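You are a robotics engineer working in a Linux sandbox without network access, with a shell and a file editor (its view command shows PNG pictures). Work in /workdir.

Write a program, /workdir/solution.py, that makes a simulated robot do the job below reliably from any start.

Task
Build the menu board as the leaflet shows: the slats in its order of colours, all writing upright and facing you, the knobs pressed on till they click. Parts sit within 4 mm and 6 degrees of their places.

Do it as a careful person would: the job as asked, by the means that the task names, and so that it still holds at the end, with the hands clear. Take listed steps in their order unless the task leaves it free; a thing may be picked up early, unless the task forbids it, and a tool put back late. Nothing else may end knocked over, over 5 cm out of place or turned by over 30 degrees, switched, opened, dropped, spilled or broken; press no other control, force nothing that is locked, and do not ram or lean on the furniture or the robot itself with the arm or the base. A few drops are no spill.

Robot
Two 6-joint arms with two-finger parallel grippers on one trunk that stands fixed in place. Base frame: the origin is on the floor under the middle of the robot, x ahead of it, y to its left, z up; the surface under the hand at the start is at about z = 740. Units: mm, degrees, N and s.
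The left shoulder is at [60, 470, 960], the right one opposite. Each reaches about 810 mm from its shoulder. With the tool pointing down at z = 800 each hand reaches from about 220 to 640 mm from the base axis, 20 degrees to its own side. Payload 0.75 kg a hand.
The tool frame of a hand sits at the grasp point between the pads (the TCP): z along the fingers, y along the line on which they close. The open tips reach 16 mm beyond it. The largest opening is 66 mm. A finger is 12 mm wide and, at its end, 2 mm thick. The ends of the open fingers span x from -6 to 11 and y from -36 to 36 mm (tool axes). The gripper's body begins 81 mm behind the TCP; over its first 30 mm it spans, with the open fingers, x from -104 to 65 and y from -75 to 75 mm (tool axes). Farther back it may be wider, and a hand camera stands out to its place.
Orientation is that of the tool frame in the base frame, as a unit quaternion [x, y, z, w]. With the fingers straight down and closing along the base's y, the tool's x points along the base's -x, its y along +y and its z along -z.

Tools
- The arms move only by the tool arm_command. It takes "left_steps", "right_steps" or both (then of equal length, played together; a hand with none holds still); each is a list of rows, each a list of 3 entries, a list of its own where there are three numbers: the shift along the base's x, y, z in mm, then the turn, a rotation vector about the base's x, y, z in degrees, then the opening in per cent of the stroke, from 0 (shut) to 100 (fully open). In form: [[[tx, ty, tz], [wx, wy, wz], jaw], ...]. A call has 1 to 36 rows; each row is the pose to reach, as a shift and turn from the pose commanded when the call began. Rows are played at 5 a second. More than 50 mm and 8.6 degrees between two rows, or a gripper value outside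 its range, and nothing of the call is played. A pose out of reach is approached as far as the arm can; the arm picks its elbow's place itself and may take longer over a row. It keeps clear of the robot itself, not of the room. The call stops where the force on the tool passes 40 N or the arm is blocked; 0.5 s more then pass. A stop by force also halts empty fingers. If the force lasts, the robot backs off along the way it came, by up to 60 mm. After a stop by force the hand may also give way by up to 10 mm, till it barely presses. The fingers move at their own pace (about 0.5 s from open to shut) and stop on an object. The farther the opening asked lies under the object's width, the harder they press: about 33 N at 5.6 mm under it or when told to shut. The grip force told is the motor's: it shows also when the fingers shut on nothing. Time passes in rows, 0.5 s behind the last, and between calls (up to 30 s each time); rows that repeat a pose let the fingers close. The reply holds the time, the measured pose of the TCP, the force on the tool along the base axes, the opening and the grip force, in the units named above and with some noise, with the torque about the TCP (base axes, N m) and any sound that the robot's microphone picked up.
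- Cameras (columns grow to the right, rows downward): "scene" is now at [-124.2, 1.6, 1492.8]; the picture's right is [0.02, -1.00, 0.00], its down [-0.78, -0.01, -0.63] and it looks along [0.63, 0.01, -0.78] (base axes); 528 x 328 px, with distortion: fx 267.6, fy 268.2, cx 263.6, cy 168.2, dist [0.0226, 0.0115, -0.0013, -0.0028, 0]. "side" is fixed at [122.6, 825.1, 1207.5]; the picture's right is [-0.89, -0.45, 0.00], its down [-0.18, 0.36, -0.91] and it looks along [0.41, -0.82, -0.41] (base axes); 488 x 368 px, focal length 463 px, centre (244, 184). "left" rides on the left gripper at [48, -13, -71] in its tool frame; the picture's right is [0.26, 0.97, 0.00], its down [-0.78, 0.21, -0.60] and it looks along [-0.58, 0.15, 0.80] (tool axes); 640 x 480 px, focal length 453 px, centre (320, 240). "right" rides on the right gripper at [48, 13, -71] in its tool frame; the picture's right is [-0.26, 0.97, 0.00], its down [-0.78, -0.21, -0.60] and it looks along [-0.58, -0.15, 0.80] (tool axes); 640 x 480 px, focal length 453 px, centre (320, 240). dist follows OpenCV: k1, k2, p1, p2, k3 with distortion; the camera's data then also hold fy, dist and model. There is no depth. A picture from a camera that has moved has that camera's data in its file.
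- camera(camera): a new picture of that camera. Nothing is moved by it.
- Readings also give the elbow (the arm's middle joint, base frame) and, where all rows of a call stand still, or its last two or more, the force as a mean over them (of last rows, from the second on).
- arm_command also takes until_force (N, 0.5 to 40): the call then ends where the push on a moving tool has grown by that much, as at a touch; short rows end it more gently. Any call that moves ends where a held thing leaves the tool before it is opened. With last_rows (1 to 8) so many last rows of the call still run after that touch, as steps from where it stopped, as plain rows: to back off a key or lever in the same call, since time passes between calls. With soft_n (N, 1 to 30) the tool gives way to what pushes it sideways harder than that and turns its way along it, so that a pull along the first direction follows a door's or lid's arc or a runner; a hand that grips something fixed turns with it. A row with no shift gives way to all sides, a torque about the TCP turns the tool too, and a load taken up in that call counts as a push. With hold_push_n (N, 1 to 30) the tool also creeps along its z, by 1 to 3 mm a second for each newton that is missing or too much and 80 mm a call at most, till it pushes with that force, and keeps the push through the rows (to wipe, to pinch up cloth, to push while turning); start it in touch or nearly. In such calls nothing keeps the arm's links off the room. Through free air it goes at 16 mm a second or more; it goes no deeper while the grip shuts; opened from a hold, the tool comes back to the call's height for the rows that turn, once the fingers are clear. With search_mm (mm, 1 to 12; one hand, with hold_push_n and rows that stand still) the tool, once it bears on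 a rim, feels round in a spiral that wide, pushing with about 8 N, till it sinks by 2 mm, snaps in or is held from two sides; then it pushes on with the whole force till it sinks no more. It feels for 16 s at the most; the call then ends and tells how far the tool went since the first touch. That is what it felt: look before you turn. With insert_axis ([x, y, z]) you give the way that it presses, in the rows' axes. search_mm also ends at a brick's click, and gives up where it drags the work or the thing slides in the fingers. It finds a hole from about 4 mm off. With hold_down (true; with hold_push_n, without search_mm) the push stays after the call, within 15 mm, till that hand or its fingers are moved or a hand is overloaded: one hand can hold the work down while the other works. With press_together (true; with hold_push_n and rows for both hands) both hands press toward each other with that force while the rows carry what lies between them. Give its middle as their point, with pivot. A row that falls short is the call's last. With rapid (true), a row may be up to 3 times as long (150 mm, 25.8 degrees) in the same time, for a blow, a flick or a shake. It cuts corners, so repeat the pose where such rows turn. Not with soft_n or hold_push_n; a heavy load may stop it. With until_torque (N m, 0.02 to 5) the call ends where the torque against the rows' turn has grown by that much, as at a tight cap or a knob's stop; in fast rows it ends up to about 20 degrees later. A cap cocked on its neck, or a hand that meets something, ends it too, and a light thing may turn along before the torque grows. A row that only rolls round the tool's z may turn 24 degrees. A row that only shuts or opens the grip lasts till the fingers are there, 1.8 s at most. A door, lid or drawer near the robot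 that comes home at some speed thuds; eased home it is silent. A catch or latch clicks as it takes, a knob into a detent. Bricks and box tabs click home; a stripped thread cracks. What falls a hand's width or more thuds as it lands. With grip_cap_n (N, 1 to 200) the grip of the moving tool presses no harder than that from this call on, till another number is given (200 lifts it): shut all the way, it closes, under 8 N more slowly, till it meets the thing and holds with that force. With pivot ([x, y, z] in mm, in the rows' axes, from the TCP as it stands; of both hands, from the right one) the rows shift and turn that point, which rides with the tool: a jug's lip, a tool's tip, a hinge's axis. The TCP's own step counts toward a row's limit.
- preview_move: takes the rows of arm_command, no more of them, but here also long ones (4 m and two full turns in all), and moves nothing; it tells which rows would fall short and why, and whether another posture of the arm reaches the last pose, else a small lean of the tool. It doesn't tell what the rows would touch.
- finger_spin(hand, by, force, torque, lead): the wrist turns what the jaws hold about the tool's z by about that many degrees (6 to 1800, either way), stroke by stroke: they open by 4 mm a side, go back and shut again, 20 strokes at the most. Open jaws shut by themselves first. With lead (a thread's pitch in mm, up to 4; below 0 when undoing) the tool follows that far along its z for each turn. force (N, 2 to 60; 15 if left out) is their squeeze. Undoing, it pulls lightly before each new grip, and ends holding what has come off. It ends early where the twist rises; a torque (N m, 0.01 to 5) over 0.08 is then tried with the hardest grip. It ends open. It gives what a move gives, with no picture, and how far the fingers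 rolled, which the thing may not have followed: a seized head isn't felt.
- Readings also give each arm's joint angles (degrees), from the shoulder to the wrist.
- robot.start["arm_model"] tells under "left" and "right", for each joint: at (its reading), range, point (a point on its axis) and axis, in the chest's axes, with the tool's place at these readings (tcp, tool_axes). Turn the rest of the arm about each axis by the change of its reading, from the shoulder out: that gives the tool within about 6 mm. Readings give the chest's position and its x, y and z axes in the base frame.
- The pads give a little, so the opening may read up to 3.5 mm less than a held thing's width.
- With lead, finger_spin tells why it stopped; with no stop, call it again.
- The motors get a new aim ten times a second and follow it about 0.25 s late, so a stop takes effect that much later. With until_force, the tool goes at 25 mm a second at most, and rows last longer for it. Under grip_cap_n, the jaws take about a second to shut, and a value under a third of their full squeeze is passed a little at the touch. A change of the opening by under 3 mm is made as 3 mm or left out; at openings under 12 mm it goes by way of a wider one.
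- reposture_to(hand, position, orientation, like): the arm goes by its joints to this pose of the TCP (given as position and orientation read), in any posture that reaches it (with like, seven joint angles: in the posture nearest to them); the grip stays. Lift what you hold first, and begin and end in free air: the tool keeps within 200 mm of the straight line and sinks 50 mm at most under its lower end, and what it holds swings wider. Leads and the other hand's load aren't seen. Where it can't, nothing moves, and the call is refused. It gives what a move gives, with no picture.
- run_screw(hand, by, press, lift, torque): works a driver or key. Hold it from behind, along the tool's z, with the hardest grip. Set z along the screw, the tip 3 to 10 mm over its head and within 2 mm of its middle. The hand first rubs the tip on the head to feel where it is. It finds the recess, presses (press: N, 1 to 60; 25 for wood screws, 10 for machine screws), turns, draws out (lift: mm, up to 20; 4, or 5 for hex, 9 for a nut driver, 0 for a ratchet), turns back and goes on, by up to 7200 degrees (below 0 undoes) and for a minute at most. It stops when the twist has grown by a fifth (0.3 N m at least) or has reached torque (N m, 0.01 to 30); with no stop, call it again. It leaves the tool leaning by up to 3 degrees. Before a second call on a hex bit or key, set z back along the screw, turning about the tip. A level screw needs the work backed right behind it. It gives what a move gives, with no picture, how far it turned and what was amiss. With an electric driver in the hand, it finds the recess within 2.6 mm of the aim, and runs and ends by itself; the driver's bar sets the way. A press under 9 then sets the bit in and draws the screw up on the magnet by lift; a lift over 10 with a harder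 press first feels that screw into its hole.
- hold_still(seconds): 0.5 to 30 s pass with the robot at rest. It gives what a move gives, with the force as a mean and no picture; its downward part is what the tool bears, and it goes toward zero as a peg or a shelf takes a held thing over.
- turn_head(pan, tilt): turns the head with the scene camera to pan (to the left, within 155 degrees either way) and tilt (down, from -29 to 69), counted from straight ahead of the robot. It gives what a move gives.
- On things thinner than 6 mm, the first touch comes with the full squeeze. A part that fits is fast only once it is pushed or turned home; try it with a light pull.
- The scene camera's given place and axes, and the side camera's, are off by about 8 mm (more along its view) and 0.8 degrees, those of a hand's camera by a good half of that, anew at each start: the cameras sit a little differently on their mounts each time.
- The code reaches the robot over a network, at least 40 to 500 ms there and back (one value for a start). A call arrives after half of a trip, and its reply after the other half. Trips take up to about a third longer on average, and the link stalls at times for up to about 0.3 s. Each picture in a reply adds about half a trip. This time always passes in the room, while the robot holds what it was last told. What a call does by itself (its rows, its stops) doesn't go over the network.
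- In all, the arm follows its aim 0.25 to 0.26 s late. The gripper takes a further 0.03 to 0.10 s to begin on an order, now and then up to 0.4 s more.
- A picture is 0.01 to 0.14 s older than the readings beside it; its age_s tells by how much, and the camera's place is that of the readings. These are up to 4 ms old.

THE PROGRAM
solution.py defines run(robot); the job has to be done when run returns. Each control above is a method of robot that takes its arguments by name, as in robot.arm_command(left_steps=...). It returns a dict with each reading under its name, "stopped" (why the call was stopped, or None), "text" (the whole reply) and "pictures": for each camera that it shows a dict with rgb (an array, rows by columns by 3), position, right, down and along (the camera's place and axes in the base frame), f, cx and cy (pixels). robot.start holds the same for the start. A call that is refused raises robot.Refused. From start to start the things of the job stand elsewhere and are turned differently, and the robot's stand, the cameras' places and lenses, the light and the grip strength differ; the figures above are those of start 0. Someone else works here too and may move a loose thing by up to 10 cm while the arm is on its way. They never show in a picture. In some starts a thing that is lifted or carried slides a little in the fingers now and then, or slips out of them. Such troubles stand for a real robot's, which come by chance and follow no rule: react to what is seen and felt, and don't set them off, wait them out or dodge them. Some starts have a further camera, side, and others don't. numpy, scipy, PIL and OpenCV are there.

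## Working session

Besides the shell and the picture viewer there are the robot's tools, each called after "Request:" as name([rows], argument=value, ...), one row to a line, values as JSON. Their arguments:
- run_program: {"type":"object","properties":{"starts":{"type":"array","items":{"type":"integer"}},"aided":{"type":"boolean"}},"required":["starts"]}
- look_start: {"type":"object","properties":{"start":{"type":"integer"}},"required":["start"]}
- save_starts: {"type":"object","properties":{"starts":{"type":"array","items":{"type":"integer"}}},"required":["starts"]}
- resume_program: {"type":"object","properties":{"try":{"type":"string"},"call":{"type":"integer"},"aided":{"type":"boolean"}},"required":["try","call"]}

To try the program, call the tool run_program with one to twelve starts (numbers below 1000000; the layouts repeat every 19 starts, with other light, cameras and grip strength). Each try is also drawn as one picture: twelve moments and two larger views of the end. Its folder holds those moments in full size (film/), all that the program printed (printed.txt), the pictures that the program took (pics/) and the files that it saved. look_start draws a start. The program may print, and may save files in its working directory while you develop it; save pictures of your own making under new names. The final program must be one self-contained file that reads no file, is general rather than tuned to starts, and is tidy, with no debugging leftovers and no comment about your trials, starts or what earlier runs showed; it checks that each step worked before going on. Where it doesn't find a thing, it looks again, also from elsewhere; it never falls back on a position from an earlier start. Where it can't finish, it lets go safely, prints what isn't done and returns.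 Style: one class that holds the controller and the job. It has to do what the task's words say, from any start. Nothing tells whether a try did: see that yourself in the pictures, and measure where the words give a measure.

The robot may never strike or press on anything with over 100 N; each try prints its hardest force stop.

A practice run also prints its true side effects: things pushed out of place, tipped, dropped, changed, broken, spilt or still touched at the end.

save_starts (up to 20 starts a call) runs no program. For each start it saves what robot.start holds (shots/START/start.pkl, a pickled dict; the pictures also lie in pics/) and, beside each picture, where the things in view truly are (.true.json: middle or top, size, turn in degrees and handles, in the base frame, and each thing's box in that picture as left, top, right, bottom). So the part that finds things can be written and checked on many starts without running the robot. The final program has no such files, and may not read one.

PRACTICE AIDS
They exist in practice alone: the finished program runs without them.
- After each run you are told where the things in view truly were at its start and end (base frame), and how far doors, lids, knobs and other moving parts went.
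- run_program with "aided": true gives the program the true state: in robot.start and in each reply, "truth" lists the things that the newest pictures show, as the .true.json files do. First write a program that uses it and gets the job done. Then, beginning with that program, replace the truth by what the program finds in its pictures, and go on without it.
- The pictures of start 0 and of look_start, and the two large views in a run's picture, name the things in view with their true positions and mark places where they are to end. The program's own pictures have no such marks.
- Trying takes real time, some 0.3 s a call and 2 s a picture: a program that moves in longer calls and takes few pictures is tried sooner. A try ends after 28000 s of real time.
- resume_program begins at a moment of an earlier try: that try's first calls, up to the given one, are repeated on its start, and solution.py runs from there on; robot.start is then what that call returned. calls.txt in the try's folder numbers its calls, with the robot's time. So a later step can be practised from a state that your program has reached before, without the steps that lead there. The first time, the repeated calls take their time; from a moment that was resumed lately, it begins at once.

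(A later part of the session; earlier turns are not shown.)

```bash
cd /workdir; cat src/f_foot.py src/z_run.py
```

```text
    # ------------------------------------------------------------ the foot

    FLOOR = grid(range(0, 1000, 5), range(-700, 700, 5), TABLE + 10)
    FOOTPRINTS = {"foot": grid(range(-150, 151, 20), range(-45, 46, 18), 0), "rail": grid(range(-140, 141, 20), (-14, 14), 0),
                  "knob": grid((-11, 11), (-11, 11), 0)}

    @staticmethod
    def least(room, points):
        """The least value of a map over FLOOR under each stack of points."""
        cells = ((points[..., :2] - (0, -700)) / 5).round().astype(int).clip(0, (199, 279))
        return room.reshape(200, 280)[cells[..., 0], cells[..., 1]].min(-1)

    def drags(self):
        """Yields ways to drag the foot to where it faces the robot, cheapest first, as lists of steps."""
        T, small, footprint = self.where(self.foot), [self.rail, *self.knobs], self.FOOTPRINTS["foot"]
        fixed = np.minimum(self.room_at(self.FLOOR, [thing for thing in self.things if thing not in (self.foot, *small)]), self.FLOOR[:, 0] - 180)
        maps = [fixed] + [self.room_at(self.FLOOR, [thing]) for thing in small]
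        margins = [min(14, self.least(room, apply(T, footprint)) - 1) for room in maps]
        pinches = [Record(hand=hand, end=end, skew=skew, cost=9 + 2 * (pads[2, 2] > -0.999) + 3 * skew,
                          grip=frame((140.35 * end, 0, 6.5 - skew / 8)) @ turn(Y, end * skew * DEG) @ pads @ frame(np.negative(TIPS)))
                   for hand in self.hands for end in (-1, 1) for skew in (0, 13) for pads in fan(0 * Z, (90, -90), (-8, 0, 8))]
        waves, seen = collections.defaultdict(dict), set()

        def queue(cost, before, pose, pinch):
            key = (pose[0] // 20, pose[1] // 20, round(pose[2] / (2.5 * DEG)) % 144, pinch)
            if key not in seen:
                waves[cost].setdefault(key, Record(pose=pose, pinch=pinch, before=before, swept=before.swept if before else (), paid=False))
        queue(0, None, footing(T), None)
        while waves:
            cost = min(waves)
            wave = collections.defaultdict(list)
            for key, step in waves.pop(cost).items():
                if key not in seen:
                    wave[step.pinch].append((key, step))
            for key, step in wave.pop("site", ()):
                seen.add(key)
                way = [step.before]
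                while way[0].before:
                    way.insert(0, way[0].before)
                yield way
            for key, step in wave.pop(None, ()):
                seen.add(key)
                x, y, yaw = step.pose
                if abs(wrap(yaw + np.pi / 2)) < 3.5 * DEG and x > self.front + 10:
                    queue(cost + 1 + int(((x - 385) / (14 if x > 385 else 22)) ** 2 + (y / 20) ** 2), step, step.pose, "site")
                for pinch in pinches:
                    if not (pinch.skew and step.before):  # a skewed pinch only serves to get at a foot that lies far off
                        queue(cost + pinch.cost, step, step.pose, pinch)
            for pinch, members in wave.items():
                seen.update(key for key, _ in members)
                poses, before = (np.array(values) for values in zip(*((step.pose, step.before.pose) for _, step in members)))
                frames = on_table(*poses.T, 15)
                points = np.concatenate([apply(frames, footprint), apply(on_table(*(poses + before).T / 2, 15), footprint)], 1)
                blocked = np.array([self.least(room, points) < margin for room, margin in zip(maps, margins)])
                q = self.joints(pinch.hand, frames @ pinch.grip)
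                leap = np.abs(q - self.joints(pinch.hand, on_table(*before.T, 15) @ pinch.grip)).max(1)
                free = np.flatnonzero(~blocked[0] & (slack(q) > 5 * DEG) & (leap < 1) & (poses[:, 0] > self.front))
                for i in free[self.clearance(pinch.hand, q[free], 27, [self.foot, *small], alone=True) > 9] if len(free) else ():
                    step = members[i][1]
                    hit = tuple(thing for thing, touched in zip(small, blocked[1:, i]) if touched and thing not in step.swept)
                    step.swept, then, yaw = step.swept + hit, cost + 1 + 12 * len(hit), step.pose[2]
                    spins = [round(yaw / (15 * DEG) + way) * 15 * DEG - yaw for way in (-0.6, 0.6)]
                    for drive, spin in ((-25, 0), (25, 0), (0, spins[0]), (0, spins[1])):
                        queue(then, step, wheeled(step.pose, pinch.end, drive, spin), pinch)
                    queue(then, step, step.pose, None)

    def track_foot(self, hand, held):
        """Looks where the pinched foot has got to."""
        self.attach(self.foot, None, on_table(*footing(self.where(hand.tool) @ inv(held)), 15), spread(0, 0))
        self.loosen(self.foot, spread((2, 2, 0.5), (0.3, 0.3, 3)), self.where(self.foot) @ frame(held[:3, 3]))
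        if not self.saw(self.look(hand), self.foot) or hand.gap < 14:
            self.foot.sure = False
            raise Failed("the foot doesn't follow the hand")

    def drag(self, way):
        """Pinches the wall between the foot's end and its hole, and goes along the way as far as this pinch does."""
        pinch = way[1].pinch
        hand, poses = pinch.hand, [step.pose for step in itertools.takewhile(lambda step: step.pinch, way[2:])]
        self.park(self.other(hand))
        self.close_on(hand, self.foot, pinch.grip, 19.3, 27)
        held = inv(self.where(self.foot)) @ self.where(hand.tool)

        def go(poses):
            tools = np.concatenate([self.where(hand.tool)[None], on_table(*np.transpose(poses), 15) @ held])
            self.follow(hand, self.joints(hand, np.vstack([between(a, b, np.arange(1, 7) / 6) for a, b in zip(tools, tools[1:])])), learn=False)
            self.track_foot(hand, held)
            print("   drag", np.array(poses[-1]) / (1, 1, DEG), show(self.where(self.foot)), self.reading[hand.name + "_ft_force"])
        for first in range(0, len(poses), 4):
            go(poses[first:first + 4])
        aim = poses[-1]
        for _ in range(3):
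            miss = wrap(poses[-1][2] - heading(self.where(self.foot)))
            if 1.4 * DEG < abs(miss) < 12 * DEG:
                aim = wheeled(aim, pinch.end, 0, miss)
                go([aim])
        self.glide(hand, self.where(self.foot) @ held, learn=False)
        self.set_gap(hand, 27)
        self.rise(hand, 50)
        self.lay_flat(self.foot)
        self.sight(self.foot, hand)

    # ------------------------------------------------------------ the job

    def steps(self):
        """For each part in the leaflet's order: the things that will do, and the frames on the foot that they may take."""
        steps = [(self.posts, frame((x, 0, 88)) @ turn(Z, (0, np.pi))) for x in HOLES]
        for (level, paint), (kind, x) in itertools.product(enumerate(self.order), (("dish", -39.5), ("price", 84.5))):
            steps.append(([slat for slat in self.slats if (slat.kind, slat.paint) == (kind, paint)], frame([(x, 0, 31 + 32 * level)])))
        return steps + [([self.rail], frame([(0, 0, 157)]))] + [(self.knobs, frame((x, 0, 183)) @ turn(Z, np.arange(8) * np.pi / 4)) for x in HOLES]

    def way_to_fit(self, things, places, spare=3.5):
        """The best plan, or None, to fit one of these things."""
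        entry = RIM[things[0].kind] - BOTTOM[things[0].kind] - places[0, 2, 3]
        plans = (self.way_to_move(thing, self.foot, places, entry, spare) for thing in things if thing.parent is not self.foot)
        return min(filter(None, plans), key=lambda plan: plan.cost, default=None)

    @contextlib.contextmanager
    def in_thought(self):
        """What is rearranged within this is put back afterwards."""
        x, P, places = self.x.copy(), self.P.copy(), [(thing, thing.parent, thing.pose) for thing in self.things]
        try:
            yield
        finally:
            self.x, self.P = x, P
            for thing, parent, pose in places:
                thing.parent, thing.pose = parent, pose

    def rehearse(self, site, only=None):
        """The parts that couldn't be fitted with the foot at `site`; with `only`, no other part is tried."""
        stuck = []
        with self.in_thought():
            self.attach(self.foot, None, on_table(*site, 15), spread(0, 0))
            for things, places in self.steps()[len(self.fitted):]:
                if only in things:
                    return [] if self.way_to_fit([only], places) else [only]
                plan = None if only else self.way_to_fit(things, places)
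                thing = plan.thing if plan else next(thing for thing in things if thing.parent is not self.foot)
                stuck += [] if plan else [thing]
                self.attach(thing, self.foot, places[0], spread(0, 0))
        return stuck

    def room_for(self, thing):
        """A map over FLOOR of the room that the other things and the table's edges leave."""
        x, y = self.FLOOR.T[:2]
        return np.minimum(self.room_at(self.FLOOR, [other for other in self.things if other is not thing]), np.minimum(x - self.front, 520 - np.abs(y)) + 18)

    def way_to_clear(self, thing, poses):
        """A plan, or None, to lay a part off the foot's way through `poses`, on a spot from which it can be fitted later."""
        room, long = self.room_for(thing), thing is self.rail
        with self.in_thought():
            for pose in poses:
                self.attach(self.foot, None, on_table(*pose, 15), spread(0, 0))
                room = np.minimum(room, self.room_at(self.FLOOR, [self.foot]) - 10)
        spots = np.array(list(itertools.product(range(230, 620, 15), range(-510, 511, 15), np.arange(0, 360, 15 if long else 360) * DEG)))
        frames = on_table(*spots.T, STANDS[thing.kind])
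        room = self.least(room, apply(frames, self.FOOTPRINTS[thing.kind]))
        reach = cdist(spots[:, :2], [hand.shoulder[:2, 3] for hand in self.hands]).min(1)
        far = np.linalg.norm(spots[:, :2] - self.where(thing)[:2, 3], axis=1)
        cost = np.where(room > 16, np.abs(reach - 400) / 8 + far / 30 - np.minimum(room, 45), np.inf)
        for _ in range(60):
            k = cost.argmin()
            if np.isinf(cost[k]):
                break
            cost[(np.linalg.norm(spots[:, :2] - spots[k, :2], axis=1) < 40) & (np.abs(wrap(spots[:, 2] - spots[k, 2])) < 20 * DEG)] = np.inf
            plan = self.way_to_move(thing, None, frames[k] @ turn(Z, np.arange(1 if long else 8) * np.pi / 4), 0, 2)
            with self.in_thought():
                self.attach(thing, None, frames[k], spread(0, 0))
                if plan and not self.rehearse(poses[-1], thing):
                    return plan
        return None

    def way_to_fetch(self):
        """A plan, or None, to slide the rail to where it is easier to reach, with any pinch that gets at it."""
        start, shifts, plans = self.where(self.rail), grid(range(-100, 101, 10), range(-100, 101, 10), 0), []
        grips = np.vstack([fan((x, 0, 4 + abs(skew) / 6), (0, 180), range(-50, 51, 10)) @ turn(X, skew * DEG) @ frame(np.negative(PADS))
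                           for x in range(-120, 121, 40) for skew in range(-28, 29, 4)])
        room = self.least(self.room_for(self.rail), apply(start, self.FOOTPRINTS["rail"]) + np.linspace(0, shifts, 8)[:, :, None])
        shifts = shifts[room.min(0) > min(room[0, 0] - 1, 22)]
        for hand in self.hands:
            awkward = np.abs(cdist(start[:2, 3] + np.vstack([shifts, 0 * Z])[:, :2], [hand.shoulder[:2, 3]])[:, 0] - 400)
            if awkward.min() < awkward[-1] - 20:
                shift = shifts[awkward.argmin()]
                q = np.array([self.joints(hand, frame(p) @ start @ grips) for p in (55 * Z, 0 * Z, shift / 2, shift, shift + 50 * Z)])
                cost = strain(q).mean(0) + 50 * (1 + grips[:, 2, 2]) + 150 * np.abs(grips[:, 2, 1]) + self.random.uniform(0, 4 * self.setbacks, len(grips))
                plans += [Record(cost=cost[i] + awkward.min(), hand=hand, grip=grips[i], shift=shift)
                          for i in sorted(np.flatnonzero(slack(q).min(0) > 2 * DEG), key=cost.__getitem__)[:80]
                          if self.clearance(hand, q[:, i], 44, [self.rail], alone=True).min() > 2]
        return min(plans, key=lambda plan: plan.cost, default=None)

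    def fetch(self, plan):
        """Slides the rail along the table."""
        hand = plan.hand
        self.park(self.other(hand))
        self.close_on(hand, self.rail, plan.grip, 29.5, 44)
        self.glide(hand, frame(plan.shift) @ self.where(self.rail) @ plan.grip, learn=False)
        self.attach(self.rail, None, self.where(hand.tool) @ inv(plan.grip), spread(0, 0))
        self.set_gap(hand, 44)
        self.rise(hand, 50)
        self.lay_flat(self.rail)
        self.sight(self.rail, hand)

    def make_way(self, things, poses):
        """An action with its plan, or None, that gets one of these parts off the foot's way through `poses`, or within reach."""
        for thing in things:
            if thing.parent is None and self.shifted[thing] < 6:
                move = self.carry, self.way_to_move(thing, None, self.where(thing)[None], 0, 2) and self.way_to_clear(thing, poses)
                if not move[1] and thing is self.rail:
                    move = self.fetch, self.way_to_fetch()
                if move[1]:
                    self.shifted[thing] += 1
                    return move
        return None

    def prospects(self):
        """Yields ways for the foot, each with the parts to be shifted first; at last also ways that leave some part out of reach."""
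        rest = []
        for way in itertools.islice(self.drags(), 25):
            stuck = self.rehearse(way[-1].pose)
            print("  way", len(way), np.array(way[-1].pose) / (1, 1, DEG), "strokes", sum(not s.pinch for s in way) - 1, [t.kind for t in way[-1].swept], [t.kind for t in stuck])
            rest.append((len(stuck), way))
            if all(thing.parent is None for thing in stuck):
                yield way, stuck or way[-1].swept
        for _, way in sorted(rest, key=lambda entry: entry[0]):
            yield way, way[-1].swept

    def next_move(self):
        """What brings the foot nearer to a site where the board can be built: an action with its plan, or None once it is there."""
        for way, in_way in self.prospects():
            if not in_way:
                return (self.drag, way) if len(way) > 1 else None
            move = self.make_way(in_way, [step.pose for step in way])
            if move:
                return move
        raise Failed("no site for the foot")

    def begin_next(self):
        """Moves the foot, or what is in its way, till it faces the robot; after that, fits the next part."""
        self.review()
        move = None if self.fitted else self.next_move()
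        if not move:
            things, places = self.steps()[len(self.fitted)]
            plan = self.way_to_fit(things, places, 1)
            move = (self.carry, plan) if plan else self.make_way(things, [footing(self.where(self.foot))])
            if not move:
                raise Failed(f"no way to fit the {things[0].kind}")
        move[0](move[1])

    def advance(self):
        """Does the next thing that the job needs."""
        laden = next((hand for hand in self.hands if hand.load), None)
        unchecked = next((thing for thing in self.group(self.foot)[1:] if thing not in self.fitted), None)
        knob = next((thing for thing in self.fitted if thing in self.knobs and thing not in self.pressed), None)
        if self.front is None:
            self.survey()
        elif laden and self.setbacks % 3 == 0:
            return self.put_back(laden)
        elif laden:
            self.carry(laden.plan)
        elif unchecked:
            self.check_fit(unchecked)
        elif knob:
            self.pressed[knob] = bool(self.heard) or self.press(knob)
        else:
            self.begin_next()
        self.setbacks = 0

    def back_off(self, hand):
        """Gets a hand up and away after a failed step; a part that it has lost is looked for where it came from."""
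        thing = hand.load
        if thing and not self.grips(hand, hand.plan.width):
            hand.load = None
            self.attach(thing, *hand.plan.home, spread((3, 3, 0.1), (0.3, 0.3, 2)))
            thing.sure = (thing.parent or thing).sure = False
        if not hand.load and hand.jaw == 0 and hand.gap > 3:
            self.set_gap(hand, hand.gap + 8)
        if self.clearance(hand, hand.q[None], alone=True)[0] < 25:
            self.rise(hand, 40)
        self.take_command(hand)

    def recover(self):
        """Gets the hands clear after a failed step, and looks at everything anew."""
        for step in (self.back_off, self.park):
            for hand in self.hands:
                step(hand)
        self.review()

    def attempt(self, step, *arguments):
        """Runs a step, and tells whether it worked."""
        try:
            step(*arguments)
        except (Failed, ValueError, self.robot.Refused) as trouble:
            print("Trouble:", trouble)
            self.setbacks += 1
            return False
        return True

    def build(self):
        """Works through the job, leaves the hands empty and clear, and says how far it got."""
        worked = True
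        for _ in range(85):
            if len(self.pressed) < len(HOLES) and self.setbacks < 8:
                worked = (worked or self.attempt(self.recover)) and self.attempt(self.advance)
        for hand in self.hands:
            if hand.load and not self.attempt(self.put_back, hand) and hand.load:
                self.attempt(self.set_down, hand)
            if not self.attempt(self.park, hand) and self.attempt(self.back_off, hand):
                self.attempt(self.park, hand)
        missing = collections.Counter(part.kind for part in (*self.posts, *self.slats, self.rail, *self.knobs) if part not in self.fitted)
        undone = [f"{count} x {kind} not fitted" for kind, count in missing.items()] + ["a knob has not clicked"] * list(self.pressed.values()).count(False)
        print("Not done: " + "; ".join(undone) if undone else "The menu board is built.")


def run(robot):
    MenuBoard(robot).build()
```

```bash
cd /workdir; cat dev/harness.py dev/e12.py dev/res.sh dev/ed.py dev/build.py dev/pp.py; ls runs | tail -30
```

```text
# ================================================================= development harness
import json, pickle, time, sys, os
LOG = open('log.txt', 'w') if __name__ != 'offline' else sys.stdout
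say = print
def print(*a, **k):
    say(*a, **k, file=LOG); LOG.flush()
import types
sys.modules['sol'] = types.ModuleType('sol'); sys.modules['sol'].Record = Record; Record.__module__ = 'sol'
np.set_printoptions(precision=2, suppress=True, linewidth=200)


SPY = [None]; VERBOSE = False
class Spy:
    def __init__(self, robot):
        SPY[0] = self
        self._r = robot; self.start = robot.start; self.Refused = robot.Refused; self.n = 0; self.truth = {}; self.last = robot.start

    def __getattr__(self, name):
        f = getattr(self._r, name)
        def call(**k):
            self.n += 1
            r = f(**k)
            if name != 'camera': self.last = r
            if r.get('truth') is not None and name == 'camera': self.truth = r['truth']
            extra = [l for l in r['text'].split('\n') if not l.startswith(('t:', 'left_', 'right_', 'chest', 'head pan', 'truth')) and l.strip() and 'allow a turn' not in l and 'every row is' not in l and 'stops so far' not in l]
            if extra and name != 'camera': print('   [%d %s]' % (self.n, name), ' | '.join(extra)[:400])
            return r
        return call


def overlay(m, view, name):
    im = cv2.resize(np.uint8(view.rgb[:, :, ::-1]), None, fx=1 if view.hand else 2, fy=1 if view.hand else 2, interpolation=cv2.INTER_CUBIC)
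    k = 1 if view.hand else 2
    things = m.things + view.fingers
    e = m.expected_edges(view, things, m.x)
    if len(e.owner):
        px = project(view, e.points)[0]; off = edge_offsets(view, e, px, np.full(len(px), 3.))
        for p, o in zip(px, off):
            q = ((p + .5) * k - .5) * 16
            cv2.circle(im, (int(q[0]), int(q[1])), 18, (0, 0, 255) if np.isnan(o) else (0, 255, 0) if abs(o) < 1.2 else (255, 0, 255), -1, cv2.LINE_AA, 4)
    cv2.imwrite(name + '.jpg', im)


def from_truth(m, things):
    by = {}
    for t in things: by.setdefault(t['name'], []).append(t)
    T = lambda t: frame(t['centre'], rot(t['yaw'] * DEG * Z))
    flat = spread((3, 3, 0.1), (0.05, 0.05, 1.5))
    m.foot = m.add('foot', None, T(by['menu board foot'][0]), flat); m.rail = m.add('rail', None, T(by['top rail'][0]), flat)
    m.knobs = [m.add('knob', None, T(t), flat) for t in by['post knob']]
    m.posts = [m.add('post', None, T(t), flat) for t in by['grooved post']]
    m.slats = {(n, c): m.add(n, None, T(t), spread((3, 3, 0.2), (0.7, 0.1, 1.5)), c) for n in ('dish', 'price') for t, c in zip(by[n + ' slat'], (YELLOW, BLUE, RED, GREEN))}
    for n, k in (('dish rack', 'dish slat'), ('price rack', 'price slat'), ('post rack', 'grooved post')):
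        c = np.mean([t['centre'] for t in by[k]], 0); c[2] = 740
        m.add(n, None, frame(c, rot(by[k][0]['yaw'] * DEG * Z)), flat)


def show(T):
    return '%s yaw %.1f tilt %.1f' % (T[:3, 3].round(1), heading(T) / DEG, np.arccos(np.clip(T[2, 2], -1, 1)) / DEG)



def checkpoint(m, name):
    d = {k: v for k, v in vars(m).items() if k != 'robot'}
    d['reading'] = {k: v for k, v in d['reading'].items() if k != 'pictures'}
    pickle.dump((m.robot.n, d), open('ck_%s.pkl' % name, 'wb'))


def restore(r, path, cls=None):
    m = (cls or MenuBoard).__new__(cls or MenuBoard); r.n, d = pickle.load(open('/workdir/runs/' + path, 'rb')); vars(m).update(d); m.robot = r
    if not hasattr(m, 'fitted'): m.fitted = []; m.heard = ''; m.front = min(apply(m.where(t), corners_of(t.solids))[:, 0].min() for t in m.things)
    if not hasattr(m, 'shifted'): m.shifted = collections.Counter()
    if not hasattr(m, 'pressed'):
        m.pressed = {}; m.setbacks = 0
        for h in m.hands: h.plan = None
    return m


def corners(m, t):
    p = np.vstack([b.points for b in t.solids]); return apply(m.where(t), np.array(list(itertools.product(*zip(p.min(0), p.max(0))))))


def look(m, h, tag=''):
    v = m.picture(h); m.study(v); overlay(m, v, 'v%03d%s' % (m.robot.n, tag))
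    print('  look', m.robot.n, h.name if h else 'scene', tag, [(t.kind, int(v.matched[t][0]), int(v.matched[t][1])) for t in m.things if v.matched.get(t, (0, 0))[1] > 9 and (not m.saw(v, t) or t.parent)])
    return v


def true_of(m, name, near=None):
    ts = [t for t in m.robot.truth if t['name'] == name]
    if near is not None: ts = sorted(ts, key=lambda t: np.linalg.norm(np.subtract(t['centre'], near)))[:1]
    return [(t['centre'], t['yaw'], t['tilt']) for t in ts]


def calibrate(m, n=6):
    for h in m.hands:
        T = frame(m.read_pose(h)[:3, 3] + 20 * Z, m.read_pose(h)[:3, :3])
        m.take_reading(m.robot.reposture_to(hand=h.name, position=T[:3, 3].tolist(), orientation=Rotation.from_matrix(T[:3, :3]).as_quat().tolist())); h.command = T
        v = m.picture(h); m.match(v, [h.tool])
    for h in m.hands: m.travel(h, PARKED, 40)
    for h in m.hands:
        seen = []
        near = [t for t in m.things if t.kind in (('dish rack', 'foot', 'rail') if h is m.left else ('price rack', 'post rack', 'foot'))]
        for i in range(n):
            Q = m.viewpoints(h, corners(m, near[i % 3]), 330 if i < 3 else 250, 50 if i < 3 else 30, seen, 45)
            m.travel(h, Q[0], 45 if i < 3 else 25); seen.append(Q[0])
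            v = m.picture(h)
            if i < 2: m.match(v, [h.tool])
            m.study(v)
        m.travel(h, PARKED)


NAMES={'foot':'menu board foot','rail':'top rail','knob':'post knob','post':'grooved post','dish':'dish slat','price':'price slat'}
def truth(m, t):
    T = m.where(t); c = [x for x in m.robot.truth if x['name'] == NAMES.get(t.kind)]
    if not c: return '(no truth)'
    c = min(c, key=lambda x: np.linalg.norm(x['centre'] - T[:3, 3])); return 'true %s yaw %.0f tilt %.0f' % (np.array(c['centre']), c['yaw'], c['tilt'])
def wrap_method(name):
    def deco(f):
        old = getattr(MenuBoard, name); setattr(MenuBoard, name, lambda m, *a, **k: f(old, m, *a, **k))
    return deco
def instrument():
    @wrap_method('study')
    def _(old, m, v):
        old(m, v)
        if not hasattr(v, 'done'): v.done = 1
        overlay(m, v, 'v%04d' % m.robot.n)
        bad = ' '.join('!%s:%d/%d' % (t.kind, *v.matched[t][:2]) for t in m.things if v.matched.get(t, (0, 0))[1] > 14 and not m.saw(v, t))
        if bad: print('    look', m.robot.n, v.hand.name if v.hand else 'scene', bad)
        return v
    @wrap_method('feel_way')
    def _(old, m, h, goal, entry, aside):
        n = m.robot.n; ok = old(m, h, goal, entry, aside); b = frame(BOTTOM[h.load.kind] * Z)
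        print('   feel', m.robot.n, ok, 'steps', m.robot.n - n, aside, (inv(goal @ b) @ m.where(h.load) @ b)[:3, 3] - (0, 0, entry), m.reading[h.name + '_ft_force']); return ok
    @wrap_method('check_load')
    def _(old, m, h):
        t = h.load; a = inv(m.where(h.tool)) @ m.where(t); v = old(m, h); d = frame(np.negative(PADS)) @ inv(m.where(h.tool)) @ m.where(t) @ inv(a) @ frame(PADS)
        if np.linalg.norm(d[:3, 3]) > 1.5 or np.linalg.norm(rotvec(d[:3, :3])) > 2 * DEG: print('   SLID', m.robot.n, t.kind, d[:3, 3], rotvec(d[:3, :3]) / DEG, 'gap', h.gap)
        if not m.saw(v, t): print('   UNSEEN', m.robot.n, t.kind)
        return v
    def step(old, m, p):
        t = p.thing if isinstance(p, Record) else m.foot
        print('DRAG' if t is m.foot else 'FIT' if p.base is m.foot else 'ASIDE', t.kind, 'call', m.robot.n, 't %.0f' % m.reading['t'], *((p.hand.name, 'cost %.0f low %.0f' % (p.cost, p.low), 'grip', show(p.grip)) if hasattr(p, 'hand') else ()))
        try: old(m, p)
        finally: print('   est', show(m.where(t)), truth(m, t), '| foot', show(m.where(m.foot)), truth(m, m.foot))
    @wrap_method('inch')
    def _(old, m, h, point, shift, yaw=0.):
        local = apply(inv(m.where(h.tool)), [point]); q = h.q; c = inverse(inv(h.shoulder) @ h.command[None])[0]; old(m, h, point, shift, yaw)
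        p = h.plan; rim = (m.where(p.base) @ p.place @ frame(BOTTOM[p.thing.kind] * Z))[:3, 3] + p.entry * Z
        print('      inch', h.name, p.thing.kind, 'at', point - rim, 'want', np.array(shift), 'got', apply(m.where(h.tool), local)[0] - point, 'dcmd', (inverse(inv(h.shoulder) @ h.command[None])[0] - c) / DEG, 'dq', (h.q - q) / DEG, 'lag', (c - q) / DEG, 'f', m.reading[h.name + '_ft_force'])
    for name in ('carry', 'drag'): wrap_method(name)(step)
    @wrap_method('fetch')
    def _(old, m, p):
        print('FETCH call', m.robot.n, p.hand.name, p.shift, show(p.grip), 'skew %.0f' % (np.arcsin(p.grip[2, 1]) / DEG))
        try: old(m, p)
        finally: print('   est', show(m.where(m.rail)), truth(m, m.rail))
    @wrap_method('press')
    def _(old, m, t):
        print('PRESS call', m.robot.n); return old(m, t)
    @wrap_method('advance')
    def _(old, m):
        checkpoint(m, '%04d' % m.robot.n); return old(m)
    @wrap_method('recover')
    def _(old, m):
        checkpoint(m, '%04dr' % m.robot.n); print('RECOVER call', m.robot.n); old(m)
    global print
    plain = print
    def print(*a, **k):
        plain(*a, **k)
        if a and str(a[0]) == 'Trouble:': say('@%d' % SPY[0].n, str(a[1]).replace('; the commanded pose is now the measured one', '')[:110])
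def report(m):
    say('END fitted', len(m.fitted), 'pressed', list(m.pressed.values()), 'calls', m.robot.n); checkpoint(m, 'end'); m.robot.camera(camera='scene')
def run(robot):
    instrument();m=MenuBoard(Spy(robot));m.build();report(m)
#!/bin/bash
# res.sh 027_start0/ck_0560.pkl [r]  : builds a program that resumes from a checkpoint
cat > /tmp/e_res.py <<F
def run(robot):
    instrument();m=restore(Spy(robot),'$1')
    if '$2'=='r':
        try: m.recover()
        except Failed as e: say('recover failed',e)
    m.build();report(m)
F
python3 /workdir/dev/build.py /tmp/e_res.py
A,B,C,D,E,F=['/workdir/src/'+x for x in('a_geo.py','b_est.py','c_find.py','d_move.py','e_hand.py','f_foot.py')]
H='/workdir/dev/harness.py'
def sub(path, old, new):
    s=open(path).read(); assert s.count(old)==1,(path,old,s.count(old))
    open(path,'w').write(s.replace(old,new))
def between_(path, a, b, new):
    s=open(path).read(); i=s.index(a); j=s.index(b,i) if b else len(s)
    open(path,'w').write(s[:i]+new+s[j:])
import sys,glob,re
parts=sorted(glob.glob('/workdir/src/[a-y]_*.py'))
s=''.join(open(p).read() for p in parts)
if len(sys.argv)>1: s+=open('/workdir/dev/harness.py').read()+open(sys.argv[1]).read()
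else:
    s=re.sub(r'(?m)^ +print\("(GUESS|COLOURS|ORDER| +GONE| +press| +drag| +way)".*\n','',s)+open('/workdir/src/z_run.py').read()
s=s.replace('\n\n\n    # ---','\n\n    # ---')
compile(s,'solution.py','exec')
open('/workdir/solution.py','w').write(s)
print(len(s.split('\n')),'lines')
import sys,glob,os
def pics(run):
    d='/workdir/runs/'+run
    calls=[int(l.split()[0]) for l in open(d+'/calls.txt') if l.split()[-1]=='camera']
    fs=sorted((f for f in glob.glob(d+'/pics/*.png') if not os.path.basename(f).startswith('000_')),key=lambda f:int(os.path.basename(f).split('_')[0]))
    return dict(zip(calls,fs))
import cv2,numpy as np
p=pics(sys.argv[1]);a,b=int(sys.argv[2]),int(sys.argv[3]);ims=[]
for c,f in p.items():
    if a<=c<=b:
        im=cv2.resize(cv2.imread(f),(533,400));cv2.putText(im,'%d %s'%(c,os.path.basename(f)),(5,18),0,.55,(0,255,255),2);ims.append(im)
ims=ims[:12];ims+=[np.zeros_like(ims[0])]*(-len(ims)%3)
cv2.imwrite(sys.argv[4],np.vstack([np.hstack(ims[i:i+3]) for i in range(0,len(ims),3)]))
032_start42
032_start43
033_start41
034_start41
035_start44
035_start45
035_start46
035_start47
035_start48
035_start49
035_start50
035_start51
036_start51
036_start52
036_start53
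036_start54
036_start55
036_start56
036_start57
036_start58
036_start59
036_start60
037_start53
038_start57
039_start61
039_start62
039_start63
039_start64
039_start65
039_start66
```

```bash
cd /workdir/runs/039_start61; ls; cat printed.txt; sed -n 85,130p calls.txt; ls pics | head -60
```

```text
calls.txt
film
film.png
pics
printed.txt
solution.py
Trouble: the right arm can't reach
Trouble: the right arm was stopped: stopped in row 9 (right hand): the force on the tool passed its limit at 41 N (the readings are from after the stop); the commanded pose is now the measured one
The menu board is built.
85 208.7 s hold_still
86 208.9 s camera
87 210.4 s arm_command
88 211.7 s arm_command
89 215.3 s arm_command
90 216.4 s hold_still
91 216.6 s camera
92 217.1 s camera
93 240.1 s arm_command
94 241.8 s arm_command
95 243.0 s arm_command
96 244.3 s arm_command
97 245.4 s hold_still
98 245.6 s camera
99 246.7 s reposture_to
100 247.7 s reposture_to
101 255.6 s arm_command
102 255.8 s camera
103 257.0 s camera
104 280.3 s arm_command
105 284.6 s arm_command
106 285.8 s hold_still
107 286.0 s camera
108 287.9 s arm_command
109 289.1 s hold_still
110 289.3 s camera
111 290.8 s arm_command
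112 292.1 s arm_command
113 293.8 s arm_command
114 295.5 s arm_command
115 296.6 s hold_still
116 296.8 s camera
117 316.1 s arm_command
118 317.6 s arm_command
119 318.8 s hold_still
120 318.9 s camera
121 321.6 s arm_command
122 322.6 s reposture_to
123 324.3 s arm_command
124 325.2 s reposture_to
125 326.5 s arm_command
126 329.4 s arm_command
127 329.6 s camera
128 334.3 s arm_command
129 335.5 s hold_still
130 335.7 s camera
000_left.json
000_left.png
000_right.json
000_right.png
000_scene.json
000_scene.png
000_side.json
000_side.png
003_left.json
003_left.png
006_right.json
006_right.png
010_scene.json
010_scene.png
014_left.json
014_left.png
018_left.json
018_left.png
022_left.json
022_left.png
027_left.json
027_left.png
031_left.json
031_left.png
035_left.json
035_left.png
040_right.json
040_right.png
044_right.json
044_right.png
048_right.json
048_right.png
052_right.json
052_right.png
056_right.json
056_right.png
062_right.json
062_right.png
066_right.json
066_right.png
070_right.json
070_right.png
074_right.json
074_right.png
078_right.json
078_right.png
081_right.json
081_right.png
086_left.json
086_left.png
091_left.json
091_left.png
096_right.json
096_right.png
101_left.json
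101_left.png
106_right.json
106_right.png
109_right.json
109_right.png
```

```bash
cd /workdir/runs; for d in 039_start64 039_start66; do echo $d; cat $d/printed.txt; ls $d; done; cat /workdir/dev/replay.py | head -60
```

```text
039_start64
Trouble: the left arm was stopped: stopped in row 5 (left hand): the held thing left the tool; the commanded pose is now the measured one
Trouble: the left arm was stopped: stopped in row 5 (left hand): the held thing left the tool; the commanded pose is now the measured one
Trouble: the dish isn't where it was
Trouble: the dish isn't where it was
Trouble: the dish isn't where it was
Trouble: the dish isn't where it was
Trouble: the dish isn't where it was
Trouble: the dish isn't where it was
Trouble: the dish isn't where it was
Not done: 4 x dish not fitted; 4 x price not fitted; 1 x rail not fitted; 3 x knob not fitted
calls.txt
film
film.png
pics
printed.txt
solution.py
039_start66
Trouble: the left arm was stopped: stopped in row 15 (left hand): the held thing left the tool; the commanded pose is now the measured one
Trouble: the dish isn't where it was
Trouble: the dish isn't where it was
Trouble: the dish isn't where it was
Trouble: the dish isn't where it was
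Trouble: the dish isn't where it was
Trouble: the dish isn't where it was
Trouble: the dish isn't where it was
Not done: 2 x dish not fitted; 2 x price not fitted; 1 x rail not fitted; 3 x knob not fitted
calls.txt
film
film.png
pics
printed.txt
solution.py
exec(open('/workdir/dev/t15.py').read())
import glob,re
from PIL import Image
def pics(run):
    d='/workdir/runs/'+run
    calls=[int(l.split()[0]) for l in open(d+'/calls.txt') if l.split()[-1]=='camera']
    fs=sorted((f for f in glob.glob(d+'/pics/*.png') if not os.path.basename(f).startswith('000_')),key=lambda f:int(os.path.basename(f).split('_')[0]))
    return dict(zip(calls,fs))
class Replay:
    n=0;truth=[]
    class Refused(Exception): pass
    def hold_still(s,seconds): return s.reading
    def camera(s,camera): return {'pictures':{camera:s.data}}
def take(m,f,gap=None):
    r=m.robot;r.data=json.load(open(f[:-3]+'json'));r.data['rgb']=np.array(Image.open(f).convert('RGB'))
    name=os.path.basename(f)[:-4].split('_')[1]
    if name=='scene': return m.picture()
    h=getattr(m,name);T=camera_frame(r.data)@inv(h.camera.pose)
    r.reading=dict(m.reading);r.reading[name+'_position']=T[:3,3];r.reading[name+'_orientation']=Rotation.from_matrix(T[:3,:3]).as_quat();r.reading['text']=''
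    if gap is not None: r.reading[name+'_finger_gap']=gap
    return m.picture(h)
def steps_of(run):
    d='/workdir/runs/'+run;cks=sorted(int(f[-8:-4]) for f in glob.glob(d+'/ck_[0-9][0-9][0-9][0-9].pkl'))
    for l in open(d+'/log.txt'):
        g=re.match(r'(FIT|ASIDE|DRAG) (\w+) call (\d+)',l)
        if g and int(g[3])-1 in cks: yield g[1],g[2],int(g[3])
def ends_stat(m,v,t):
    e=m.expected_edges(v,[t],m.x)
    if len(e.owner)<3: return np.zeros(6,int)
    px,mo=m.predict(v,[t],e,m.x);off=edge_offsets(v,e,px,np.full(len(px),3.));hit=np.abs(off)<0.3+2*np.hypot(0.4,0.15*v.f[0]/e.depth);out=[hit.sum(),len(hit)]
    for a in (0,1):
        d=mo[:,:,t.slot.start+a];k=np.abs((d*e.normal).sum(1))>0.6*np.linalg.norm(d,axis=1);out+=[(hit&k).sum(),k.sum()]
    return np.array(out)
```

```bash
cd /workdir; python3 dev/build.py dev/e12.py
```

```text
1857 lines
```

Request:
run_program(starts=[61,64,66], aided=true)

```text
start 61: the program ran to its end; ended at 1422 s after 846 calls; force stops 0; side effects: none; picture: runs/040_start61/film.png
truly, at the start (base frame, mm): menu board foot middle [530.0, 4.0, 755.0], turned 131.0 degrees; grooved post middle [381.0, -363.0, 839.0], turned -89.0 degrees; grooved post middle [461.0, -361.0, 839.0], turned -89.0 degrees; grooved post middle [541.0, -359.0, 839.0], turned -89.0 degrees; dish slat middle [528.0, 301.0, 761.0], turned -72.0 degrees; dish slat middle [414.0, 265.0, 761.0], turned -72.0 degrees; dish slat middle [586.0, 319.0, 761.0], turned -72.0 degrees; dish slat middle [471.0, 283.0, 761.0], turned -72.0 degrees; price slat middle [508.0, -208.0, 761.0], turned -101.0 degrees; price slat middle [626.0, -232.0, 761.0], turned -101.0 degrees; price slat middle [449.0, -196.0, 761.0], turned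 -101.0 degrees; price slat middle [567.0, -220.0, 761.0], turned -101.0 degrees; top rail middle [360.0, -36.0, 753.0], turned -88.0 degrees; post knob middle [311.0, -5.0, 753.0], turned 109.0 degrees; post knob middle [326.0, -233.0, 753.0], turned 139.0 degrees; post knob middle [302.0, -379.0, 753.0], turned -46.0 degrees
truly, at the end (base frame, mm): menu board foot middle [371.0, 18.0, 755.0], turned -89.0 degrees; grooved post middle [369.0, 142.0, 843.0], turned -89.0 degrees; grooved post middle [374.0, -106.0, 843.0], turned -89.0 degrees; grooved post middle [372.0, -27.0, 843.0], turned -88.0 degrees; dish slat middle [371.0, 57.0, 786.0], turned -89.0 degrees; dish slat middle [370.0, 57.0, 818.0], turned -89.0 degrees; dish slat middle [370.0, 57.0, 849.0], turned -89.0 degrees; dish slat middle [370.0, 57.0, 881.0], turned -89.0 degrees; price slat middle [373.0, -67.0, 786.0], turned -89.0 degrees; price slat middle [373.0, -66.0, 818.0], turned -89.0 degrees; price slat middle [373.0, -67.0, 849.0], turned -89.0 degrees; price slat middle [373.0, -67.0, 881.0], turned -89.0 degrees; top rail middle [372.0, 17.0, 912.0], turned -89.0 degrees; post knob middle [372.0, -27.0, 938.0], turned 120.0 degrees; post knob middle [369.0, 142.0, 938.0], turned 11.0 degrees; post knob middle [374.0, -106.0, 938.0], turned 13.0 degrees
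@785 the knob isn't where it was
END fitted 15 pressed [True, True, True] calls 845

start 64: the program ran to its end; ended at 1337 s after 779 calls; force stops 0; side effects: none; picture: runs/040_start64/film.png
truly, at the start (base frame, mm): menu board foot middle [547.0, 38.0, 755.0], turned 65.0 degrees; grooved post middle [444.0, -302.0, 839.0], turned -89.0 degrees; grooved post middle [524.0, -301.0, 839.0], turned -89.0 degrees; grooved post middle [604.0, -300.0, 839.0], turned -89.0 degrees; dish slat middle [494.0, 315.0, 761.0], turned -84.0 degrees; dish slat middle [375.0, 304.0, 761.0], turned -84.0 degrees; dish slat middle [554.0, 321.0, 761.0], turned -84.0 degrees; dish slat middle [435.0, 310.0, 761.0], turned -84.0 degrees; price slat middle [466.0, -188.0, 761.0], turned -99.0 degrees; price slat middle [585.0, -207.0, 761.0], turned -99.0 degrees; price slat middle [407.0, -179.0, 761.0], turned -99.0 degrees; price slat middle [525.0, -198.0, 761.0], turned -99.0 degrees; top rail middle [296.0, 161.0, 753.0], turned -92.0 degrees; post knob middle [443.0, -419.0, 753.0], turned 178.0 degrees; post knob middle [360.0, -339.0, 753.0], turned 23.0 degrees; post knob middle [341.0, -404.0, 753.0], turned -64.0 degrees
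truly, at the end (base frame, mm): menu board foot middle [394.0, 32.0, 755.0], turned -90.0 degrees; grooved post middle [395.0, 156.0, 843.0], turned -90.0 degrees; grooved post middle [395.0, -13.0, 843.0], turned -90.0 degrees; grooved post middle [394.0, -92.0, 843.0], turned -90.0 degrees; dish slat middle [395.0, 71.0, 786.0], turned -90.0 degrees; dish slat middle [395.0, 71.0, 818.0], turned -90.0 degrees; dish slat middle [395.0, 72.0, 849.0], turned -90.0 degrees; dish slat middle [395.0, 72.0, 881.0], turned -90.0 degrees; price slat middle [394.0, -52.0, 786.0], turned -90.0 degrees; price slat middle [394.0, -52.0, 818.0], turned -90.0 degrees; price slat middle [395.0, -52.0, 849.0], turned -90.0 degrees; price slat middle [395.0, -52.0, 881.0], turned -90.0 degrees; top rail middle [395.0, 31.0, 912.0], turned -90.0 degrees; post knob middle [395.0, 156.0, 938.0], turned 138.0 degrees; post knob middle [395.0, -13.0, 938.0], turned 163.0 degrees; post knob middle [394.0, -92.0, 938.0], turned -59.0 degrees
END fitted 15 pressed [True, True, True] calls 778

start 66: the program ran to its end; ended at 1111 s after 745 calls; force stops 0; side effects: none; picture: runs/040_start66/film.png
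truly, at the start (base frame, mm): menu board foot middle [491.0, -12.0, 755.0], turned 48.0 degrees; grooved post middle [283.0, -385.0, 839.0], turned -86.0 degrees; grooved post middle [363.0, -379.0, 839.0], turned -86.0 degrees; grooved post middle [443.0, -374.0, 839.0], turned -86.0 degrees; dish slat middle [432.0, 247.0, 761.0], turned -80.0 degrees; dish slat middle [314.0, 226.0, 761.0], turned -80.0 degrees; dish slat middle [491.0, 258.0, 761.0], turned -80.0 degrees; dish slat middle [373.0, 236.0, 761.0], turned -80.0 degrees; price slat middle [359.0, -251.0, 761.0], turned -79.0 degrees; price slat middle [477.0, -228.0, 761.0], turned -79.0 degrees; price slat middle [300.0, -263.0, 761.0], turned -79.0 degrees; price slat middle [418.0, -240.0, 761.0], turned -79.0 degrees; top rail middle [317.0, -40.0, 753.0], turned -90.0 degrees; post knob middle [255.0, -68.0, 753.0], turned 125.0 degrees; post knob middle [607.0, -304.0, 753.0], turned -96.0 degrees; post knob middle [420.0, -466.0, 753.0], turned -2.0 degrees
truly, at the end (base frame, mm): menu board foot middle [370.0, -15.0, 755.0], turned -89.0 degrees; grooved post middle [372.0, -139.0, 843.0], turned -89.0 degrees; grooved post middle [368.0, 109.0, 843.0], turned -89.0 degrees; grooved post middle [371.0, -60.0, 843.0], turned -89.0 degrees; dish slat middle [370.0, 25.0, 786.0], turned -89.0 degrees; dish slat middle [370.0, 24.0, 818.0], turned -89.0 degrees; dish slat middle [370.0, 24.0, 849.0], turned -89.0 degrees; dish slat middle [369.0, 24.0, 881.0], turned -89.0 degrees; price slat middle [372.0, -100.0, 786.0], turned -89.0 degrees; price slat middle [372.0, -99.0, 818.0], turned -89.0 degrees; price slat middle [372.0, -99.0, 849.0], turned -89.0 degrees; price slat middle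 [372.0, -99.0, 881.0], turned -89.0 degrees; top rail middle [370.0, -15.0, 912.0], turned -89.0 degrees; post knob middle [371.0, -60.0, 938.0], turned 130.0 degrees; post knob middle [368.0, 109.0, 938.0], turned -136.0 degrees; post knob middle [372.0, -139.0, 938.0], turned 5.0 degrees
END fitted 15 pressed [True, True, True] calls 744
```

```bash
cd /workdir; cat dev/t15.py | head -30; python3 dev/pp.py 039_start61 86 130 /tmp/a.png; head -40 runs/040_start61/log.txt | cut -c1-220; grep -n "^\(FIT\|ASIDE\|DRAG\|Trouble\|FETCH\)" runs/040_start61/log.txt | cut -c1-200 | head -20
```

```text
import pickle,numpy as np,sys,glob,json,cv2
src=''.join(open(p).read() for p in sorted(glob.glob('/workdir/src/[a-y]_*.py')))+open('/workdir/dev/harness.py').read()
__name__='offline';exec(src)
class Fake:
    n=0
    def camera(self,camera):
        d=json.load(open(self.file+'.json'));d['rgb']=cv2.imread(self.file+'.png')[:,:,::-1];return {'pictures':{camera:d}}
def shot(m,h,file):
    m.robot.file=file;d=json.load(open(file+'.json'))
    told=frame(d["position"], Rotation.from_matrix(np.column_stack([d["right"], d["down"], d["along"]])).as_matrix())
    T=told@inv(h.camera.pose);m.reading[h.name+'_position']=T[:3,3];m.reading[h.name+'_orientation']=Rotation.from_matrix(T[:3,:3]).as_quat()
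    return m.picture(h)
def residuals(m,v,t):
    e=m.expected_edges(v,[t],m.x);px=project(v,e.points)[0];o=edge_offsets(v,e,px,np.full(len(px),4.))
    key=np.round(np.arctan2(e.normal[:,1],e.normal[:,0])/DEG/30).astype(int)*1000+e.solid
    for k in np.unique(key):
        s=key==k
        if s.sum()>2 and np.isfinite(o[s]).any(): print('  ',t.kind,'solid',e.solid[s][0],'n',s.sum(),'local',e.local[s].mean(0).round(),'depth %.0f'%e.depth[s].mean(),'off med %.2f sd %.2f'%(np.nanmedian(o[s]),np.nanstd(o[s])))
GUESS leaflet [0.58 0.4  0.4  0.31] [ 722. -110.] -88
GUESS dish rack [0.74 0.44 0.43 0.38] [486. 304.] -73
GUESS post rack [0.61 0.34 0.33 0.32] [ 460. -338.] -88
GUESS price rack [0.62 0.4  0.4  0.39] [ 530. -192.] -100
GUESS foot [0.7  0.57 0.56 0.51] [516.  24.] -48
GUESS rail [0.76 0.65 0.65 0.58] [352. -14.] -87
GUESS knob [0.94 0.92 0.9  0.87] [ 292. -348.] -94
GUESS knob [0.92 0.9  0.87 0.81] [ 316. -208.] -94
GUESS knob [0.9  0.87 0.81 0.79] [ 230. -460.] -94
COLOURS (2, 4, 1, 3) 2.0
ORDER (1, 2, 3, 4) 1.18
COLOURS (3, 1, 4, 2) 0.0
COLOURS (3, 1, 4, 2) 0.0
COLOURS (4, 3, 1, 2) 0.0
COLOURS (3, 1, 4, 2) 2.0
    look 41 right !price rack:34/57
    look 51 right !knob:0/39
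GUESS knob [0.33 0.14 0.09 0.08] [ 256. -446.] -99
GUESS knob [0.47 0.42 0.37 0.31] [ 198. -314.] -99
GUESS knob [0.36 0.29 0.23 0.15] [ 514. -394.] -99
GUESS knob [0.44 0.  ] [252. 518.] -99
GUESS knob [0.45 0.3  0.3  0.3 ] [ 260. -334.] -99
GUESS knob [0.41 0.32 0.08 0.07] [516. 372.] -99
GUESS knob [0.16 0.12 0.12 0.08] [558. 252.] -99
GUESS knob [0.33 0.28 0.27 0.2 ] [ 428. -396.] -99
GUESS knob [0.3  0.29 0.28 0.23] [216. 142.] -99
GUESS knob [0.29 0.18 0.18 0.  ] [462. 276.] -99
GUESS knob [0.39 0.39 0.38 0.3 ] [ 182. -204.] -99
GUESS knob [1.   0.48 0.45 0.26] [312.  -4.] -99
    look 93 scene !dish rack:11/28 !dish:12/31 !dish:6/23 !post:8/16 !post:8/22
  way 26 [349.77  -2.31 270.  ] strokes 2 ['rail', 'knob'] ['rail', 'knob']
ASIDE rail call 93 t 231 right cost 0 low 0 grip [ 3.  0. 12.] yaw 180.0 tilt 180.0
   est [ 469.3 -464.3  753. ] yaw 0.0 tilt 0.0 true [ 470. -465.  753.] yaw 0 tilt 0 | foot [530.    6.3 755.2] yaw 131.3 tilt 0.1 true [530.   4. 755.] yaw 131 tilt 0
    look 117 scene !dish rack:17/32 !dish:12/31 !dish:11/29 !dish:14/28 !post:11/22 !price rack:12/25
  way 22 [389.63  14.92 270.  ] strokes 3 ['knob'] []
ASIDE knob call 117 t 301 right cost 0 low 0 grip [ 0.  3. 13.] yaw -90.0 tilt 180.0
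   est [ 395.2 -270.1  753. ] yaw 0.3 tilt 0.0 true [ 396. -271.  753.] yaw -151 tilt 0 | foot [530.    6.5 755.2] yaw 131.3 tilt 0.1 true [530.   4. 755.] yaw 131 tilt 0
    look 140 scene !dish rack:15/32 !dish:12/31 !dish:11/29 !dish:12/28 !price rack:11/21
  way 22 [389.69  15.11 270.  ] strokes 3 [] []
DRAG foot call 140 t 353
32:ASIDE rail call 93 t 231 right cost 0 low 0 grip [ 3.  0. 12.] yaw 180.0 tilt 180.0
36:ASIDE knob call 117 t 301 right cost 0 low 0 grip [ 0.  3. 13.] yaw -90.0 tilt 180.0
40:DRAG foot call 140 t 353
48:DRAG foot call 169 t 416
54:DRAG foot call 192 t 459
60:DRAG foot call 214 t 497
66:FIT post call 237 t 539 right cost 12 low 0 grip [ 8.7  0.  31.7] yaw 180.0 tilt 140.0
78:FIT post call 278 t 605 right cost 3 low 0 grip [-1.2  0.  36.4] yaw -0.0 tilt 170.0
89:FIT post call 312 t 655 right cost 2 low 0 grip [-1.2  0.  36.4] yaw -0.0 tilt 170.0
102:FIT dish call 347 t 697 left cost 22 low 32 grip [20.3  0.  20.9] yaw 180.0 tilt 165.0
112:FIT price call 383 t 750 right cost 36 low 72 grip [ 3.   0.  20.5] yaw 180.0 tilt 180.0
123:FIT dish call 419 t 800 left cost 6 low 0 grip [20.3  0.  20.9] yaw 180.0 tilt 165.0
133:FIT price call 455 t 854 right cost 26 low 40 grip [-1.2  0.  20.9] yaw -0.0 tilt 170.0
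144:FIT dish call 495 t 911 left cost 0 low 0 grip [ 3.   0.  20.5] yaw 180.0 tilt 180.0
154:FIT price call 531 t 962 right cost 3 low 5 grip [ 2.1  0.  20.7] yaw 180.0 tilt 175.0
166:FIT dish call 569 t 1014 left cost 0 low 0 grip [ 3.   0.  20.5] yaw 180.0 tilt 180.0
179:FIT price call 606 t 1063 right cost 0 low 0 grip [ 3.   0.  20.5] yaw 180.0 tilt 180.0
194:FIT rail call 643 t 1114 right cost 2 low 0 grip [ 4.7  0.  11.3] yaw 180.0 tilt 170.0
204:FIT knob call 677 t 1157 right cost 13 low 0 grip [ 0.   4.1 12.6] yaw 90.0 tilt 140.0
221:FIT knob call 726 t 1236 right cost 0 low 0 grip [ 3.  0. 13.] yaw 180.0 tilt 180.0
```

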